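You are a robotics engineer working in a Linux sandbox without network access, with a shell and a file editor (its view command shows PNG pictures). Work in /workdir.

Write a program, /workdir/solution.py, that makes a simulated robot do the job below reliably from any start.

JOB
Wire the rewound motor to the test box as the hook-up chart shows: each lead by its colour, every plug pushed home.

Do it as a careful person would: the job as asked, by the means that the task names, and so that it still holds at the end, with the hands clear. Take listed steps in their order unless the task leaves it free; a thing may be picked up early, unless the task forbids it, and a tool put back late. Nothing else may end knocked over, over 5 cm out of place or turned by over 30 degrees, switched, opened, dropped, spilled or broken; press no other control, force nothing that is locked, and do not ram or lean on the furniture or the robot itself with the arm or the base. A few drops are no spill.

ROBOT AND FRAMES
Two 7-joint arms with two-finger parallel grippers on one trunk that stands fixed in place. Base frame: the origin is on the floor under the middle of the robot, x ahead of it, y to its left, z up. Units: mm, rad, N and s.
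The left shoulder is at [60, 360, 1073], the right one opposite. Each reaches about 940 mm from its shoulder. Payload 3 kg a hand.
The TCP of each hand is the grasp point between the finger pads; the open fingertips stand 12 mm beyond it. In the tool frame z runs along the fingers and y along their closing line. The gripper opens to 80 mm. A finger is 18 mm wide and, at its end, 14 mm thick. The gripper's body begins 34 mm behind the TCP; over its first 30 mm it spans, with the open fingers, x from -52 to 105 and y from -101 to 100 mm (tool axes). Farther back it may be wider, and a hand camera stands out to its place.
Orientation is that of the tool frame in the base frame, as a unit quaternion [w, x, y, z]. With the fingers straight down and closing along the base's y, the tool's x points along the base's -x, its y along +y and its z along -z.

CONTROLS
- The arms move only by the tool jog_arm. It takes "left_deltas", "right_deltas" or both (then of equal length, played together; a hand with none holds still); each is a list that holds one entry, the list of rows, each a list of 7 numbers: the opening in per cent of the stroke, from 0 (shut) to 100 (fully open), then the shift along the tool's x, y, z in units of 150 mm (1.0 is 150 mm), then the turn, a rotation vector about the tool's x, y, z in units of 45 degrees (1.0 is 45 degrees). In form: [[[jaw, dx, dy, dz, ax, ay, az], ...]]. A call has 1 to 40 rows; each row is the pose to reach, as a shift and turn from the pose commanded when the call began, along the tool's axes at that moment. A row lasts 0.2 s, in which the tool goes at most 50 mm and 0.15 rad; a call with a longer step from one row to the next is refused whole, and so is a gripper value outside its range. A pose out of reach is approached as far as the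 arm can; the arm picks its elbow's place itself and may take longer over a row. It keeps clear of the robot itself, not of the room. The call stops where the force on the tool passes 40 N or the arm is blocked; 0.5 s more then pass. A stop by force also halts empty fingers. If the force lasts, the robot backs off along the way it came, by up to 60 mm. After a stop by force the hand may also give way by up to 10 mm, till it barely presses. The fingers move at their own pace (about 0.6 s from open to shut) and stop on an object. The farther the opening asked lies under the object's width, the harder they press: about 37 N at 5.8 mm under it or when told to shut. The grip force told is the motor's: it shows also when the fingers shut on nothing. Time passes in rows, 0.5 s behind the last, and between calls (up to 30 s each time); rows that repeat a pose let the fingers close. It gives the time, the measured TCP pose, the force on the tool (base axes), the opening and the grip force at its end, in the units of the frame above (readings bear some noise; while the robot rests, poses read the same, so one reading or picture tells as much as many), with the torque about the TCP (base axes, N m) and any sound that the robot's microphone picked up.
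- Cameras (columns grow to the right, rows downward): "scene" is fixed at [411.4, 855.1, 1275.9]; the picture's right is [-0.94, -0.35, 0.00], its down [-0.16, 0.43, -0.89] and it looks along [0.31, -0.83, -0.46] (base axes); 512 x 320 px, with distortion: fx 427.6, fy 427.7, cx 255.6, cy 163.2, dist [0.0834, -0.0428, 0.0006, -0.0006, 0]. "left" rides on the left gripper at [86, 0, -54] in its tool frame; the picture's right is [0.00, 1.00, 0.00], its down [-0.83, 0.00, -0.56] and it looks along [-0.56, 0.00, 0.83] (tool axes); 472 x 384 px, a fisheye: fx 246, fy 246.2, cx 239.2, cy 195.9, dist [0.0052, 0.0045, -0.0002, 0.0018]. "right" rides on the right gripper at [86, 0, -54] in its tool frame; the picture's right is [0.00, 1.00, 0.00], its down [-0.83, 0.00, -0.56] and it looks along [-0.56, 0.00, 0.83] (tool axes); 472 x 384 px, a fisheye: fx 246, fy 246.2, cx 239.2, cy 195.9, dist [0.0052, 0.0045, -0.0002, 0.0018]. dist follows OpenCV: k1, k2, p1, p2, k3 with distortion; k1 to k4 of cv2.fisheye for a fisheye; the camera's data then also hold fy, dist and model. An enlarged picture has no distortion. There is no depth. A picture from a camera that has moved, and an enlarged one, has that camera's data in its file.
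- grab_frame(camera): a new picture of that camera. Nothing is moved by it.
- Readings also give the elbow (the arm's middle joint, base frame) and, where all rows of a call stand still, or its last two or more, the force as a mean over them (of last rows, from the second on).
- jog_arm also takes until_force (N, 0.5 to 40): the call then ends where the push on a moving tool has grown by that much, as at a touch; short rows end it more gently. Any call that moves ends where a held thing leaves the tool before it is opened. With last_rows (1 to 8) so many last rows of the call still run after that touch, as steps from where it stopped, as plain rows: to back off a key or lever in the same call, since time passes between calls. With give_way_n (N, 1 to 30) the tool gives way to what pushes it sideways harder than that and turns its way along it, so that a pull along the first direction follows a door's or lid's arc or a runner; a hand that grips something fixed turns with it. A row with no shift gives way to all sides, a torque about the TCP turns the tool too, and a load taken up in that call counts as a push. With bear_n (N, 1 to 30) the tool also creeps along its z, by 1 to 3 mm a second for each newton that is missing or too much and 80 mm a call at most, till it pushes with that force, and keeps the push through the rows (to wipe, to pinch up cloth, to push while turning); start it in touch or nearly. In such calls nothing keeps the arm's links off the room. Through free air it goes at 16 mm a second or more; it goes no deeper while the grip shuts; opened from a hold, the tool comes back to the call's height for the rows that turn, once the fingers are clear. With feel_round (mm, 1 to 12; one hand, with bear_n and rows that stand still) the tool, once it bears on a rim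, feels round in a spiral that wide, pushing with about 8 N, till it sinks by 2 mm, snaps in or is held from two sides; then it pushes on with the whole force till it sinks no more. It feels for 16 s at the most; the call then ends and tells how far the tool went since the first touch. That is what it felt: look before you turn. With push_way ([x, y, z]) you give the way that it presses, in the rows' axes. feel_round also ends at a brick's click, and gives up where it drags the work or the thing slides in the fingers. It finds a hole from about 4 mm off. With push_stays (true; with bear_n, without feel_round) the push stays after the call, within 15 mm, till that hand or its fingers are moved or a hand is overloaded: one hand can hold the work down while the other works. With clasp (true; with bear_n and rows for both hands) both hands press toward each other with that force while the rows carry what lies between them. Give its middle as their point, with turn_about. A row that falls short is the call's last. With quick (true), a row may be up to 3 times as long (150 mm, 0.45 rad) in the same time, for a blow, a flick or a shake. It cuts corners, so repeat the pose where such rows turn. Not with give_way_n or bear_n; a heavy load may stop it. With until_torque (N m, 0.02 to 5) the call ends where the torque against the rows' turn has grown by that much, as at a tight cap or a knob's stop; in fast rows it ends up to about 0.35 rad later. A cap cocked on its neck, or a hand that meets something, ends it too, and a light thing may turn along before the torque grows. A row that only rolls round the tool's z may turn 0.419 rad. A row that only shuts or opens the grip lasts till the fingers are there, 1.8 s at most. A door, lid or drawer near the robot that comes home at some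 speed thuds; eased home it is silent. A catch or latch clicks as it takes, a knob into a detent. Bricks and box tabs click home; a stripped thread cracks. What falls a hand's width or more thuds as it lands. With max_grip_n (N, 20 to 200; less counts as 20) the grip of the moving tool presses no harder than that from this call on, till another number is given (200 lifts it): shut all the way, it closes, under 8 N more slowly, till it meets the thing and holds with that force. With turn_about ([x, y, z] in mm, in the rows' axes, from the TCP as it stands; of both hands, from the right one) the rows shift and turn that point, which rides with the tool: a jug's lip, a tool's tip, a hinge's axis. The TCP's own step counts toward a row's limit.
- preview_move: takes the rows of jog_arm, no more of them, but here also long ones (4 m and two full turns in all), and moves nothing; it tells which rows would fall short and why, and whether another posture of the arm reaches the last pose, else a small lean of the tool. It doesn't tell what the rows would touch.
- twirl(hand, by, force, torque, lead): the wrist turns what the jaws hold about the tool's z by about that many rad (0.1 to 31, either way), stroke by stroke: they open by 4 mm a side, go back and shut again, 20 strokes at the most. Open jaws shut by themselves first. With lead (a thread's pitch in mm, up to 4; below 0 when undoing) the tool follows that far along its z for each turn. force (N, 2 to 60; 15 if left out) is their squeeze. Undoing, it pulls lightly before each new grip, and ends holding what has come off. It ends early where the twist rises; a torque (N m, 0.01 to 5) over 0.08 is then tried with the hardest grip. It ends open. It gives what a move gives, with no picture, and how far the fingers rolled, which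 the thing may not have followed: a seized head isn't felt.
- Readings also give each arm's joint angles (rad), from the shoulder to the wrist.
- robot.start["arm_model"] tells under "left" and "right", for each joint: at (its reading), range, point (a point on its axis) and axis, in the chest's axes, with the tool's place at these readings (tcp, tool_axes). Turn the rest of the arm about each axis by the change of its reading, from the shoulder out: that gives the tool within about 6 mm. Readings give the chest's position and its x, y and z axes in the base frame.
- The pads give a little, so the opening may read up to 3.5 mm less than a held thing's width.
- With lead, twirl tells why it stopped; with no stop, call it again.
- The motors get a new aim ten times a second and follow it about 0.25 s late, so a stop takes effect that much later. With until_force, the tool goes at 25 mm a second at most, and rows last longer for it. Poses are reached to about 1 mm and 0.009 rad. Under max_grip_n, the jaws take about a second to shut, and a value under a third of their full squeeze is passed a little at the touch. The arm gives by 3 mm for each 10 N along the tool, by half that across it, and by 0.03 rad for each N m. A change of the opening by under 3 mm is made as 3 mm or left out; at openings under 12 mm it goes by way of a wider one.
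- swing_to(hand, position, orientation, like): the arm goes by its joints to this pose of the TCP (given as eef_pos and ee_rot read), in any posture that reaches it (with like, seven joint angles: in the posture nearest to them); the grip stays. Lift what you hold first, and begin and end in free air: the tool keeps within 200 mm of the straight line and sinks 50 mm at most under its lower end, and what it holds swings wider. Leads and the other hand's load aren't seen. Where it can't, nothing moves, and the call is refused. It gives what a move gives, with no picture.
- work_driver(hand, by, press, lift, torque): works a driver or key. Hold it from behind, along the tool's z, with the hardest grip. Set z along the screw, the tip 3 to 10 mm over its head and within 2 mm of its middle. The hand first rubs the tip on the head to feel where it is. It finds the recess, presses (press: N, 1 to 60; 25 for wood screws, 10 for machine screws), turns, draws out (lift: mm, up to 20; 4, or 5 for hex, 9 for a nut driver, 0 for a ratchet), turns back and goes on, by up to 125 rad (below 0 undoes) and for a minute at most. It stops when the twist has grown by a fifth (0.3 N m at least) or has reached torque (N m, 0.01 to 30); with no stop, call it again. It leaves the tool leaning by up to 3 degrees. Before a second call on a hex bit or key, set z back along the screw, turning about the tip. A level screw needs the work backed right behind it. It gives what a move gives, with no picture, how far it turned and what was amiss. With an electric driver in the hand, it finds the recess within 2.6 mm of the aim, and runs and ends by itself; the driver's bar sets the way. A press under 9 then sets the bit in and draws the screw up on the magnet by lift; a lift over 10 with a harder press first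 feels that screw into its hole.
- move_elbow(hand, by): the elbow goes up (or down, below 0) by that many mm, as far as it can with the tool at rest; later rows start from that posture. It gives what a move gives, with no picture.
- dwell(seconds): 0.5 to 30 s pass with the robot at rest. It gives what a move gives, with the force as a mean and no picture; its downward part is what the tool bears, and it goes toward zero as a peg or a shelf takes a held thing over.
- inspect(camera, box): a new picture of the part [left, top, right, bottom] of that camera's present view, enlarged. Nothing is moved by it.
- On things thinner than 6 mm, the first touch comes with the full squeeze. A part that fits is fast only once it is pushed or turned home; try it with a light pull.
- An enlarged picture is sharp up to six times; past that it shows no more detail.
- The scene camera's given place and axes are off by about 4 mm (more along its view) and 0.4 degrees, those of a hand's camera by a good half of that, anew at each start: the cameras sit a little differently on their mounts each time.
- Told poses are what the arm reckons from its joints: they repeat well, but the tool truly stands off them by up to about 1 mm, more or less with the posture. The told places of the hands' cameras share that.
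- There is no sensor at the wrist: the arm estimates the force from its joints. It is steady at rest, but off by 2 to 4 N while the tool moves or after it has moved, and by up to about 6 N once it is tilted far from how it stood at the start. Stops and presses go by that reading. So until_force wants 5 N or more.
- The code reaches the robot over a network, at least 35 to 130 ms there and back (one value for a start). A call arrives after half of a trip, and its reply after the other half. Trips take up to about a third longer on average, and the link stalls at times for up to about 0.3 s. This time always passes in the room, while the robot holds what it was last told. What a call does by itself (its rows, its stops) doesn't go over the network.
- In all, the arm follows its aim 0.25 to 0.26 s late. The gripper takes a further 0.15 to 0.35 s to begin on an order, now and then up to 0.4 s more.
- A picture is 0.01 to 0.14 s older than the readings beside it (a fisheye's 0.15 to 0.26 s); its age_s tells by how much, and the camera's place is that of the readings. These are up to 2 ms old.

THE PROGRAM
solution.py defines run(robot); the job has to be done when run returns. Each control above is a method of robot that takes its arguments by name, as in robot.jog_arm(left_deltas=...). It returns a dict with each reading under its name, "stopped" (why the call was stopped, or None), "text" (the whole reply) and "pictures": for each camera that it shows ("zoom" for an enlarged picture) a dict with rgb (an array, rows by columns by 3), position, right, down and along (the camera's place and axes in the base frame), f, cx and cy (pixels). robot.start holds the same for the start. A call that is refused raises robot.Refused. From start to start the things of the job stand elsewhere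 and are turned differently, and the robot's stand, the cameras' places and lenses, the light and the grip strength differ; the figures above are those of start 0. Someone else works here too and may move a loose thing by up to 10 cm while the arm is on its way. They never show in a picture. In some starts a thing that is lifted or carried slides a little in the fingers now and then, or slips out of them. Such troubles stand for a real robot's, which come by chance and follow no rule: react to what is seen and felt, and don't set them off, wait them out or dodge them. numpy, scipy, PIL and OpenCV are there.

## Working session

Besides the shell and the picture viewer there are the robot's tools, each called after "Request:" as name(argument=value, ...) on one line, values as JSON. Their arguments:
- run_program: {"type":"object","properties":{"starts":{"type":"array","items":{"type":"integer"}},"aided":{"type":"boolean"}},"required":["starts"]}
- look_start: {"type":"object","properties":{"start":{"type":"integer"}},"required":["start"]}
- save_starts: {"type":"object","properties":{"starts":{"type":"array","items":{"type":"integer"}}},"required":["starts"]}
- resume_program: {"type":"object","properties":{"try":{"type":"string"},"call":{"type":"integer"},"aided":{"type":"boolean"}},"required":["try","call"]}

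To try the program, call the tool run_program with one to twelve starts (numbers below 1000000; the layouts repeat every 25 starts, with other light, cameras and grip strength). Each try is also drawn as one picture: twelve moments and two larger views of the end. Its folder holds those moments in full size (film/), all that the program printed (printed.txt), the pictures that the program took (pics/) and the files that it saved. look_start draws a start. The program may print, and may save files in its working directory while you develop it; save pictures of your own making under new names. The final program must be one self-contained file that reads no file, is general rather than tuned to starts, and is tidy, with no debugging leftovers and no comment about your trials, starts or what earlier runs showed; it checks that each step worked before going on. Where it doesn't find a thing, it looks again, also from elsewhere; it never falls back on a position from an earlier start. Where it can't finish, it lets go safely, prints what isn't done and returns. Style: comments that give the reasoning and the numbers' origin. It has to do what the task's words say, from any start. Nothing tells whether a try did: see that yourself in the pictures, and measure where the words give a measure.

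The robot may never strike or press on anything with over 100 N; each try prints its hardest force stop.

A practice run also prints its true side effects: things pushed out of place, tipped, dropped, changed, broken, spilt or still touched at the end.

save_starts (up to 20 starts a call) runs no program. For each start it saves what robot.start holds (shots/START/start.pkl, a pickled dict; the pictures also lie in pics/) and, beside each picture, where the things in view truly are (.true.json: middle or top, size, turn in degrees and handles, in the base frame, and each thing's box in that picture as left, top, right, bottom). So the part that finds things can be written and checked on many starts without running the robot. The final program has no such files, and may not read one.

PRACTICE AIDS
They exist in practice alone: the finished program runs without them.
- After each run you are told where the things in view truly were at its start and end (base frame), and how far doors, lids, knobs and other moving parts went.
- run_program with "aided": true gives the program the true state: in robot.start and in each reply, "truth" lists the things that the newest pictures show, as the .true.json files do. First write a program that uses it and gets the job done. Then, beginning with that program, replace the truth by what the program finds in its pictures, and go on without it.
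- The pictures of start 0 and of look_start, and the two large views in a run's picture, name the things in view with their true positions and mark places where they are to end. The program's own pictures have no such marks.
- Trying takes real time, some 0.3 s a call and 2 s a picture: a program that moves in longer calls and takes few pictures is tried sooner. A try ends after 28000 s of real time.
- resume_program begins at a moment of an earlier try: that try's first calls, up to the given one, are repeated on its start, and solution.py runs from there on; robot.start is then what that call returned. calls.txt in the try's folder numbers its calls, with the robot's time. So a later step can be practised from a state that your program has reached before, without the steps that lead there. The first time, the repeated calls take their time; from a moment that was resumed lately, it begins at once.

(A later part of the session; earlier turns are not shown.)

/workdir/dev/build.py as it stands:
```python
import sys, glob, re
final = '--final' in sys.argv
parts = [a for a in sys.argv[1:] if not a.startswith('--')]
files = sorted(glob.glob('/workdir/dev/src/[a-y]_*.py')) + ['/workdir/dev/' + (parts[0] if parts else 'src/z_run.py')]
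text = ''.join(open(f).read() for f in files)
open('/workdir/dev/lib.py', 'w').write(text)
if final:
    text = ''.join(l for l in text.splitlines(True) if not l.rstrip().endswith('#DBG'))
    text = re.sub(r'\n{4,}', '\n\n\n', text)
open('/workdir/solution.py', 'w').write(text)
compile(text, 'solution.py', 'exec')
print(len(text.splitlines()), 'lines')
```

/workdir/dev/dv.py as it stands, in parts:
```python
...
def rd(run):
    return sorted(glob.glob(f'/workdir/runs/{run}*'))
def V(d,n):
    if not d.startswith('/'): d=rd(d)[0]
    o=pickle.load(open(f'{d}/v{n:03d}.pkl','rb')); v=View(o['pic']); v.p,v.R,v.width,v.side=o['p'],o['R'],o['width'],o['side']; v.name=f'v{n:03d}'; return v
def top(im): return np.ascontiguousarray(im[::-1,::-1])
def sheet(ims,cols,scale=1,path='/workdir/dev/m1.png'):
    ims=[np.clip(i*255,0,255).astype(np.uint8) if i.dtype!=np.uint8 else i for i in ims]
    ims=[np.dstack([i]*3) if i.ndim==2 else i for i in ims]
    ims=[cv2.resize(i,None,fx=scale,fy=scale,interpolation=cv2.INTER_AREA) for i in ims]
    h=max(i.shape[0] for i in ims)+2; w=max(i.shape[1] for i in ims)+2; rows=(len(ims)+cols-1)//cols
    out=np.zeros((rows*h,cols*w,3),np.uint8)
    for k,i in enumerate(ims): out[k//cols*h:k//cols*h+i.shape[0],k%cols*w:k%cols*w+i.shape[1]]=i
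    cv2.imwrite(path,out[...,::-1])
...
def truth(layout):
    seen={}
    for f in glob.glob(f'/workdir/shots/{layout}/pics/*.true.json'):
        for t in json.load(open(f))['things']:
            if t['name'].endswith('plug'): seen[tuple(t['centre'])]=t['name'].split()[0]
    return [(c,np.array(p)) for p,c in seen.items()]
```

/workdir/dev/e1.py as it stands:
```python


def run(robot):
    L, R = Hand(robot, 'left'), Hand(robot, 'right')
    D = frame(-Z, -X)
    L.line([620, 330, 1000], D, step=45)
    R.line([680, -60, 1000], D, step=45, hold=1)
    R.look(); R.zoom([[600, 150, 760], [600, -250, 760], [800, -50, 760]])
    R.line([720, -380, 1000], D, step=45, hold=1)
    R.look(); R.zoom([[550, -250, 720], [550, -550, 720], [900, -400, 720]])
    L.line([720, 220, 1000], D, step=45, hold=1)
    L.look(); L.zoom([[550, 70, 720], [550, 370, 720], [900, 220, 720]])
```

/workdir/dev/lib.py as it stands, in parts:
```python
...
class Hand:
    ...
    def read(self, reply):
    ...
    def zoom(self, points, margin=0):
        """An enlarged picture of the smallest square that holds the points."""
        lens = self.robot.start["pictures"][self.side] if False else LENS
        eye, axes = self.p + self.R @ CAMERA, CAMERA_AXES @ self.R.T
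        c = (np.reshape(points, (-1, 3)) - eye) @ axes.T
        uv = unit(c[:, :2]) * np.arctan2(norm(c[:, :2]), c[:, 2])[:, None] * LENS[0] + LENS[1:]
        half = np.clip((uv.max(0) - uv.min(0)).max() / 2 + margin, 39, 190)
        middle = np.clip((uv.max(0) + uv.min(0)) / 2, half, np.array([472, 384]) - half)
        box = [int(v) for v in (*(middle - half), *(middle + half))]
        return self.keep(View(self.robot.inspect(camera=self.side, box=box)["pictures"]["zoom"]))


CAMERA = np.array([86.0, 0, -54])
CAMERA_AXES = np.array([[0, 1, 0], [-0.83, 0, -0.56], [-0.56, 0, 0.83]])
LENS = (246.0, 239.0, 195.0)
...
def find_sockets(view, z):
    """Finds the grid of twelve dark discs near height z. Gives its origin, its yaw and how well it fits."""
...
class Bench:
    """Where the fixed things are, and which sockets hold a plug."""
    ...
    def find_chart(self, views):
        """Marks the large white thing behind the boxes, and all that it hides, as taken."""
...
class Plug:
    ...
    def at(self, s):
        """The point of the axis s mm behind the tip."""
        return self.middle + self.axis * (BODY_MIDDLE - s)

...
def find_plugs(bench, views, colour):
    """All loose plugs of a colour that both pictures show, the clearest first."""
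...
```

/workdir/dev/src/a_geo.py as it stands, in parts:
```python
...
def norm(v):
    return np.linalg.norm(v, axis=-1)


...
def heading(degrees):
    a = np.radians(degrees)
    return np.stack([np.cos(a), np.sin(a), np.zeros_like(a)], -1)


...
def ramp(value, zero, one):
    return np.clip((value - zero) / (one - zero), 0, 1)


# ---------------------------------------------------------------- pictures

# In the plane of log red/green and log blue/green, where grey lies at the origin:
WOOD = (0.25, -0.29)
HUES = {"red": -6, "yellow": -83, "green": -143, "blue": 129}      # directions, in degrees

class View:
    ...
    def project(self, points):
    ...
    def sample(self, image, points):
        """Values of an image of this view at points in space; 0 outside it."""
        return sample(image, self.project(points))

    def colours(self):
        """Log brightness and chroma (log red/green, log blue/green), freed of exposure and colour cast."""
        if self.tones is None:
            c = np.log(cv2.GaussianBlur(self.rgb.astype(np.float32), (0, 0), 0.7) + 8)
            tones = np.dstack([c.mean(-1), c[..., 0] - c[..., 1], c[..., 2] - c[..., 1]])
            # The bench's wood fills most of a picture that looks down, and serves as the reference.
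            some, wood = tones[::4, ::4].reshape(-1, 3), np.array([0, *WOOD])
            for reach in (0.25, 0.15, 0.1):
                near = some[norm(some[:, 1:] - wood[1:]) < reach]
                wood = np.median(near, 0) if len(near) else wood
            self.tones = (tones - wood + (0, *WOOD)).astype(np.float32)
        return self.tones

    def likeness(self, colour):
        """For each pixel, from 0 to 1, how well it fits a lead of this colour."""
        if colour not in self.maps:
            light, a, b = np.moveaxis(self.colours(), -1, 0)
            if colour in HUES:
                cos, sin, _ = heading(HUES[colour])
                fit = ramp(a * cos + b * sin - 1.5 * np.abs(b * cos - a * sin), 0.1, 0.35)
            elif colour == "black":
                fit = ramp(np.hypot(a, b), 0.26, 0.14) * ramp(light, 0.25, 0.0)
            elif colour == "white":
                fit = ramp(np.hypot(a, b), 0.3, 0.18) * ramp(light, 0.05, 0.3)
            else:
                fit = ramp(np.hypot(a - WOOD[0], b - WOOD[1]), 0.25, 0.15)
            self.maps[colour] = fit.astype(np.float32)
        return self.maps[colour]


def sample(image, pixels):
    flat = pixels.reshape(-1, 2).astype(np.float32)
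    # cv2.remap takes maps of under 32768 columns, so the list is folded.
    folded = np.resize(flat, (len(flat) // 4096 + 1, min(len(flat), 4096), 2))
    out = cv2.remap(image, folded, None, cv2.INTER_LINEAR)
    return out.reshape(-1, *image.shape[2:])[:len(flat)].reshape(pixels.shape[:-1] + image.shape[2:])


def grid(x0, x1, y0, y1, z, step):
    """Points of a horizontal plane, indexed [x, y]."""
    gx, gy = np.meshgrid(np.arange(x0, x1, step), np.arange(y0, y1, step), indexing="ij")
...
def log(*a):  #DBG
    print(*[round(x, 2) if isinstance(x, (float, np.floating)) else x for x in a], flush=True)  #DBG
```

View /workdir/dev/m1.png

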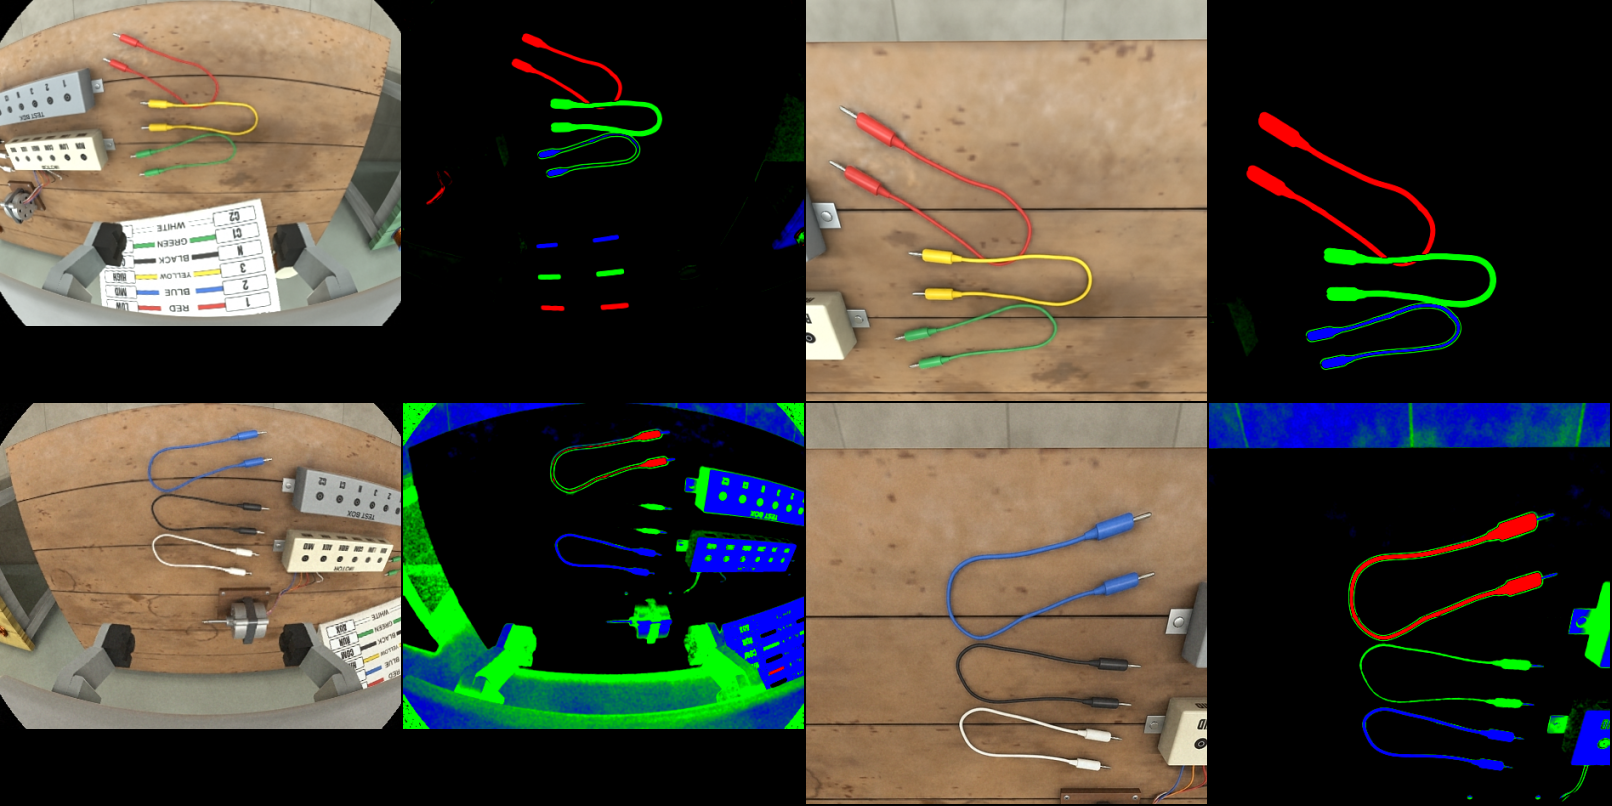

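```bash
cd /workdir/dev && python - <<'E'
s=open('src/a_geo.py').read()
a=s.index('    def colours(self):'); b=s.index('def sample(image, pixels)')
s=s[:a]+'''    def colours(self):
        """Log brightness and chroma (log red/green, log blue/green), freed of exposure and colour cast."""
        if self.tones is None:
            c = np.log(cv2.GaussianBlur(self.rgb.astype(np.float32), (0, 0), 0.7) + 8)
            light, chroma = c.mean(-1), c[..., [0, 2]] - c[..., [1]]
            # The bench's wood fills most of a picture that looks down, and serves as the reference.
            some, wood = chroma[::4, ::4].reshape(-1, 2), np.array(WOOD)
            for reach in (0.25, 0.15, 0.1):
                near = some[norm(some - wood) < reach]
                wood = np.median(near, 0) if len(near) else wood
            # Brightness is taken against the wood close by, since the arm casts shadows.
            weight = (norm(chroma - wood) < 0.1).astype(np.float32) + 1e-4
            around = cv2.blur(light * weight, (91, 91)) / cv2.blur(weight, (91, 91))
            self.tones = np.dstack([light - around, chroma - wood + WOOD]).astype(np.float32)
        return self.tones

    def likeness(self, colour):
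        """For each pixel, from 0 to 1, how well it fits a lead of this colour (or the wood)."""
        if colour not in self.maps:
            light, a, b = np.moveaxis(self.colours(), -1, 0)
            if colour in HUES:
                (cos, sin, _), half = heading(HUES[colour][0]), HUES[colour][1]
                fit = ramp(a * cos + b * sin - np.abs(b * cos - a * sin), half - 0.12, half + 0.12)
            elif colour == "wood":
                fit = ramp(np.hypot(a - WOOD[0], b - WOOD[1]), 0.25, 0.15)
            else:
                shade = ramp(light, 0.15, -0.1) if colour == "black" else ramp(light, 0.12, 0.36)
                # Along the edge of a blue thing, blue and brown mix to grey.
                fit = ramp(np.hypot(a, b), 0.29, 0.17) * shade * (1 - cv2.dilate(self.likeness("blue"), np.ones((7, 7))))
            self.maps[colour] = (fit * self.clear()).astype(np.float32)
        return self.maps[colour]

    def clear(self):
        """1 where the camera's own hand isn't in the way."""
        if "clear" not in self.maps:
            clear = np.ones(self.rgb.shape[:2], np.uint8)
            for part in hand_parts(self.width)[:3]:
                outline = np.clip(self.project(self.p + part @ self.R.T), -3000, 3000)
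                cv2.fillConvexPoly(clear, cv2.convexHull(outline.astype(np.int32)), 0)
            self.maps["clear"] = cv2.erode(clear, np.ones((9, 9)))
        return self.maps["clear"]


'''+s[b:]
s=s.replace('''HUES = {"red": -6, "yellow": -83, "green": -143, "blue": 129}      # directions, in degrees''','''# Direction in degrees, and the strength of a pixel that is half lead and half background.
HUES = {"red": (-6, 0.45), "yellow": (-83, 0.58), "green": (-143, 0.28), "blue": (129, 0.24)}''')
s=s.replace('''# ---------------------------------------------------------------- pictures
''','''# ---------------------------------------------------------------- the hand's shape (tool frame)

CAMERA = np.array([86.0, 0, -54])
CAMERA_AXES = np.array([[0, 1, 0], [-0.83, 0, -0.56], [-0.56, 0, 0.83]])     # right, down, along
FINGERTIP = 12.5


def block(x, y, z):
    """Points on the surface of a box, 11 mm apart at most, so that no plug slips between them."""
    lines = [np.linspace(a, b, int(np.ceil(abs(b - a) / 11)) + 1) for a, b in (x, y, z)]
    points = np.stack(np.meshgrid(*lines, indexing="ij"), -1)
    shell = np.ones(points.shape[:3], bool)
    shell[1:-1, 1:-1, 1:-1] = False
    return points[shell]


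FINGER = block((-9, 9), (0, 14), (-34, FINGERTIP))
FINGER[:, 1] *= 1 + 0.8 * ramp(FINGER[:, 2], 0, -25)        # 14 mm thick at its end, 25 at its root
RIGID_PARTS = [block((-21, 21), (-101, 101), (-56, -34)),                       # palm
               block((-30, 30), (-101, 101), (-105, -67)),                      # body
               block((-42, 42), (-42, 42), (-160, -116)),                       # wrist
               block((-52, -28), (-18, 18), (-80, -44)),                        # the camera's counterweight
               block((30, 75), (-5, 5), (-88, -78)),                            # its bracket
               CAMERA + block((-14, 14), (-10, 12), (-23, 0)) @ CAMERA_AXES]    # the camera


def hand_parts(opening):
    """The two fingers, then the rest of the hand."""
    finger = FINGER + (0, opening / 2, 0)
    return [finger, finger * (1, -1, 1), *RIGID_PARTS]


# ---------------------------------------------------------------- pictures
''')
open('src/a_geo.py','w').write(s)
s=open('src/b_arm.py').read()
s=s[:s.index('CAMERA = np.array')].rstrip()+'\n'
s=s.replace('''        lens = self.robot.start["pictures"][self.side] if False else LENS
''','')
s=s.replace("* LENS[0] + LENS[1:]","* 246 + (239, 196)")
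open('src/b_arm.py','w').write(s)
E
python build.py e1.py; python - <<'E'
from dv import *
import lib; lib.log=lambda *a:0
print(RIGID_PARTS[-1].min(0),RIGID_PARTS[-1].max(0),sum(len(p) for p in hand_parts(10)))
ims=[]
for k,d in enumerate(rd('013')):
    o,yaw,f=find_sockets(V(d,1),760); b=Bench(o,yaw); vs=[V(d,1),V(d,5)]
    b.find_chart(vs)
    im=vs[0].sample(vs[0].rgb,b.map).copy(); im[(b.chart<2)]//=2; ims.append(top(im))
    t=time.time(); out=[]
    for c,vs in (('red',(6,)),('yellow',(6,)),('green',(6,)),('blue',(4,)),('black',(4,)),('white',(4,))):
        ps=find_plugs(b,[V(d,n) for n in vs],c)
        tr=[p for cc,p in truth(k) if cc==c]
        out.append(c[:3]+':'+','.join(f'{p.score:.2f}/{min([norm(p.at(28)-q) for q in tr],default=-1):.0f}' for p in ps))
    print(k,*out,round(time.time()-t,1))
sheet(ims,4,1)
E
```

```text
548 lines
[ 76.04 -14.   -79.81] [107.18  14.   -48.4 ] 1184
0 red:1.00/8,1.00/9,0.54/137,0.53/88 yel:1.00/7,0.96/25,0.72/125,0.64/147,0.59/40 gre:0.93/15,0.86/47 blu:1.00/5,0.97/6 bla:0.98/5,0.96/5,0.65/157 whi:1.00/-1,1.00/-1,0.77/-1,0.67/-1,0.61/-1,0.52/-1 1.0
1 red:0.93/52,0.53/42,0.53/90,0.53/100,0.53/55 yel:0.96/45,0.95/47,0.65/152,0.64/135,0.60/97,0.51/149 gre:1.00/4,1.00/4 blu:1.00/2,1.00/2 bla:0.97/2,0.96/2,0.66/113,0.64/127,0.62/127,0.62/159 whi:1.00/-1,1.00/-1,0.74/-1,0.67/-1,0.67/-1,0.64/-1,0.64/-1 1.2
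2 red:1.00/5,1.00/5,0.54/137,0.53/71,0.53/100,0.53/98 yel:1.00/6,1.00/7,0.57/123,0.53/49,0.53/65,0.53/94 gre:1.00/10,1.00/10 blu:0.51/131 bla:0.97/5,0.86/428,0.83/33,0.52/149 whi:1.00/-1,1.00/-1,0.97/-1,0.52/-1,0.52/-1,0.51/-1 1.0
3 red:0.98/8,0.93/34,0.53/69,0.53/103,0.52/114 yel:1.00/4,0.96/29,0.74/123,0.66/108,0.61/153 gre:0.99/2,0.93/7,0.51/146 blu:0.66/29,0.51/82 bla:0.88/22,0.87/18,0.86/445,0.64/506,0.55/138 whi:1.00/-1,0.97/-1,0.52/-1,0.52/-1,0.51/-1,0.51/-1 1.1
4 red:1.00/2,1.00/2,0.72/74,0.54/110,0.53/82 yel:1.00/2,0.96/29,0.60/143,0.56/94,0.56/80,0.52/138 gre:1.00/2,1.00/2,0.51/96 blu: bla:0.97/4,0.94/4,0.66/430,0.60/496 whi:1.00/-1,1.00/-1,0.53/-1,0.53/-1 0.9
5 red:1.00/3,0.96/42,0.55/140,0.53/61,0.52/124 yel:0.96/28,0.96/41,0.71/129,0.51/170 gre:1.00/4,0.96/15 blu:1.00/1,0.92/37 bla:0.94/1,0.87/12,0.83/4,0.64/104 whi:1.00/-1,1.00/-1,0.72/-1,0.65/-1,0.65/-1,0.56/-1,0.53/-1,0.52/-1 1.0
6 red:1.00/7,1.00/8,0.53/49,0.53/82 yel:1.00/5,1.00/3,0.58/138,0.53/109,0.53/47,0.51/115 gre:1.00/3,1.00/2 blu:0.89/17 bla:0.93/2,0.89/10,0.88/410,0.63/429 whi:1.00/-1,0.87/-1,0.51/-1 0.9
7 red:1.00/7,1.00/6,0.51/77,0.51/38 yel:0.99/6,0.96/28,0.60/150,0.56/116,0.55/134,0.55/100,0.53/137 gre:1.00/4,1.00/4,0.52/77 blu:0.52/85 bla:0.97/3,0.97/3,0.82/407,0.74/477 whi:0.95/-1,0.82/-1,0.52/-1,0.51/-1,0.51/-1 0.9
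8 red:0.96/34,0.92/62,0.53/136,0.53/75,0.52/95 yel:1.00/3,1.00/3,0.73/125,0.62/170,0.57/164,0.54/138 gre:1.00/2,0.98/3,0.53/48,0.53/105 blu:0.96/13,0.92/40 bla:0.92/1,0.83/2,0.78/126,0.69/158,0.66/110 whi:1.00/-1,1.00/-1,0.92/-1,0.78/-1,0.69/-1,0.66/-1,0.63/-1,0.59/-1 1.1
9 red:1.00/3,1.00/2,0.53/119,0.53/83,0.52/62 yel:0.96/25,0.93/62,0.72/132,0.63/152,0.59/149,0.52/66 gre:1.00/2,1.00/2 blu:1.00/2,0.91/35 bla:0.92/3,0.88/2,0.71/99,0.62/76,0.62/111 whi:1.00/-1,1.00/-1,0.93/-1,0.89/-1,0.76/-1,0.62/-1,0.57/-1 1.1
10 red:0.99/6,0.53/68,0.53/116 yel:0.97/7,0.96/15,0.73/129,0.71/155,0.62/167,0.61/144,0.53/158 gre:1.00/4,0.91/52,0.53/49,0.50/64 blu:1.00/5,1.00/3 bla:0.97/3,0.96/3,0.85/139,0.74/113,0.56/165,0.51/67 whi:1.00/-1,0.83/-1,0.70/-1,0.65/-1,0.62/-1,0.62/-1,0.61/-1,0.56/-1 1.1
11 red:1.00/9,0.96/32,0.54/125,0.53/81,0.53/74,0.52/119 yel:0.96/49,0.94/53,0.70/132,0.62/154,0.60/156,0.52/152 gre:0.97/8,0.87/56,0.51/128,0.50/144 blu:1.00/6,1.00/7 bla:0.97/6,0.95/5,0.76/106,0.59/129,0.54/81 whi:1.00/-1,0.97/-1,0.96/-1,0.87/-1,0.76/-1,0.75/-1,0.57/-1 1.2
```

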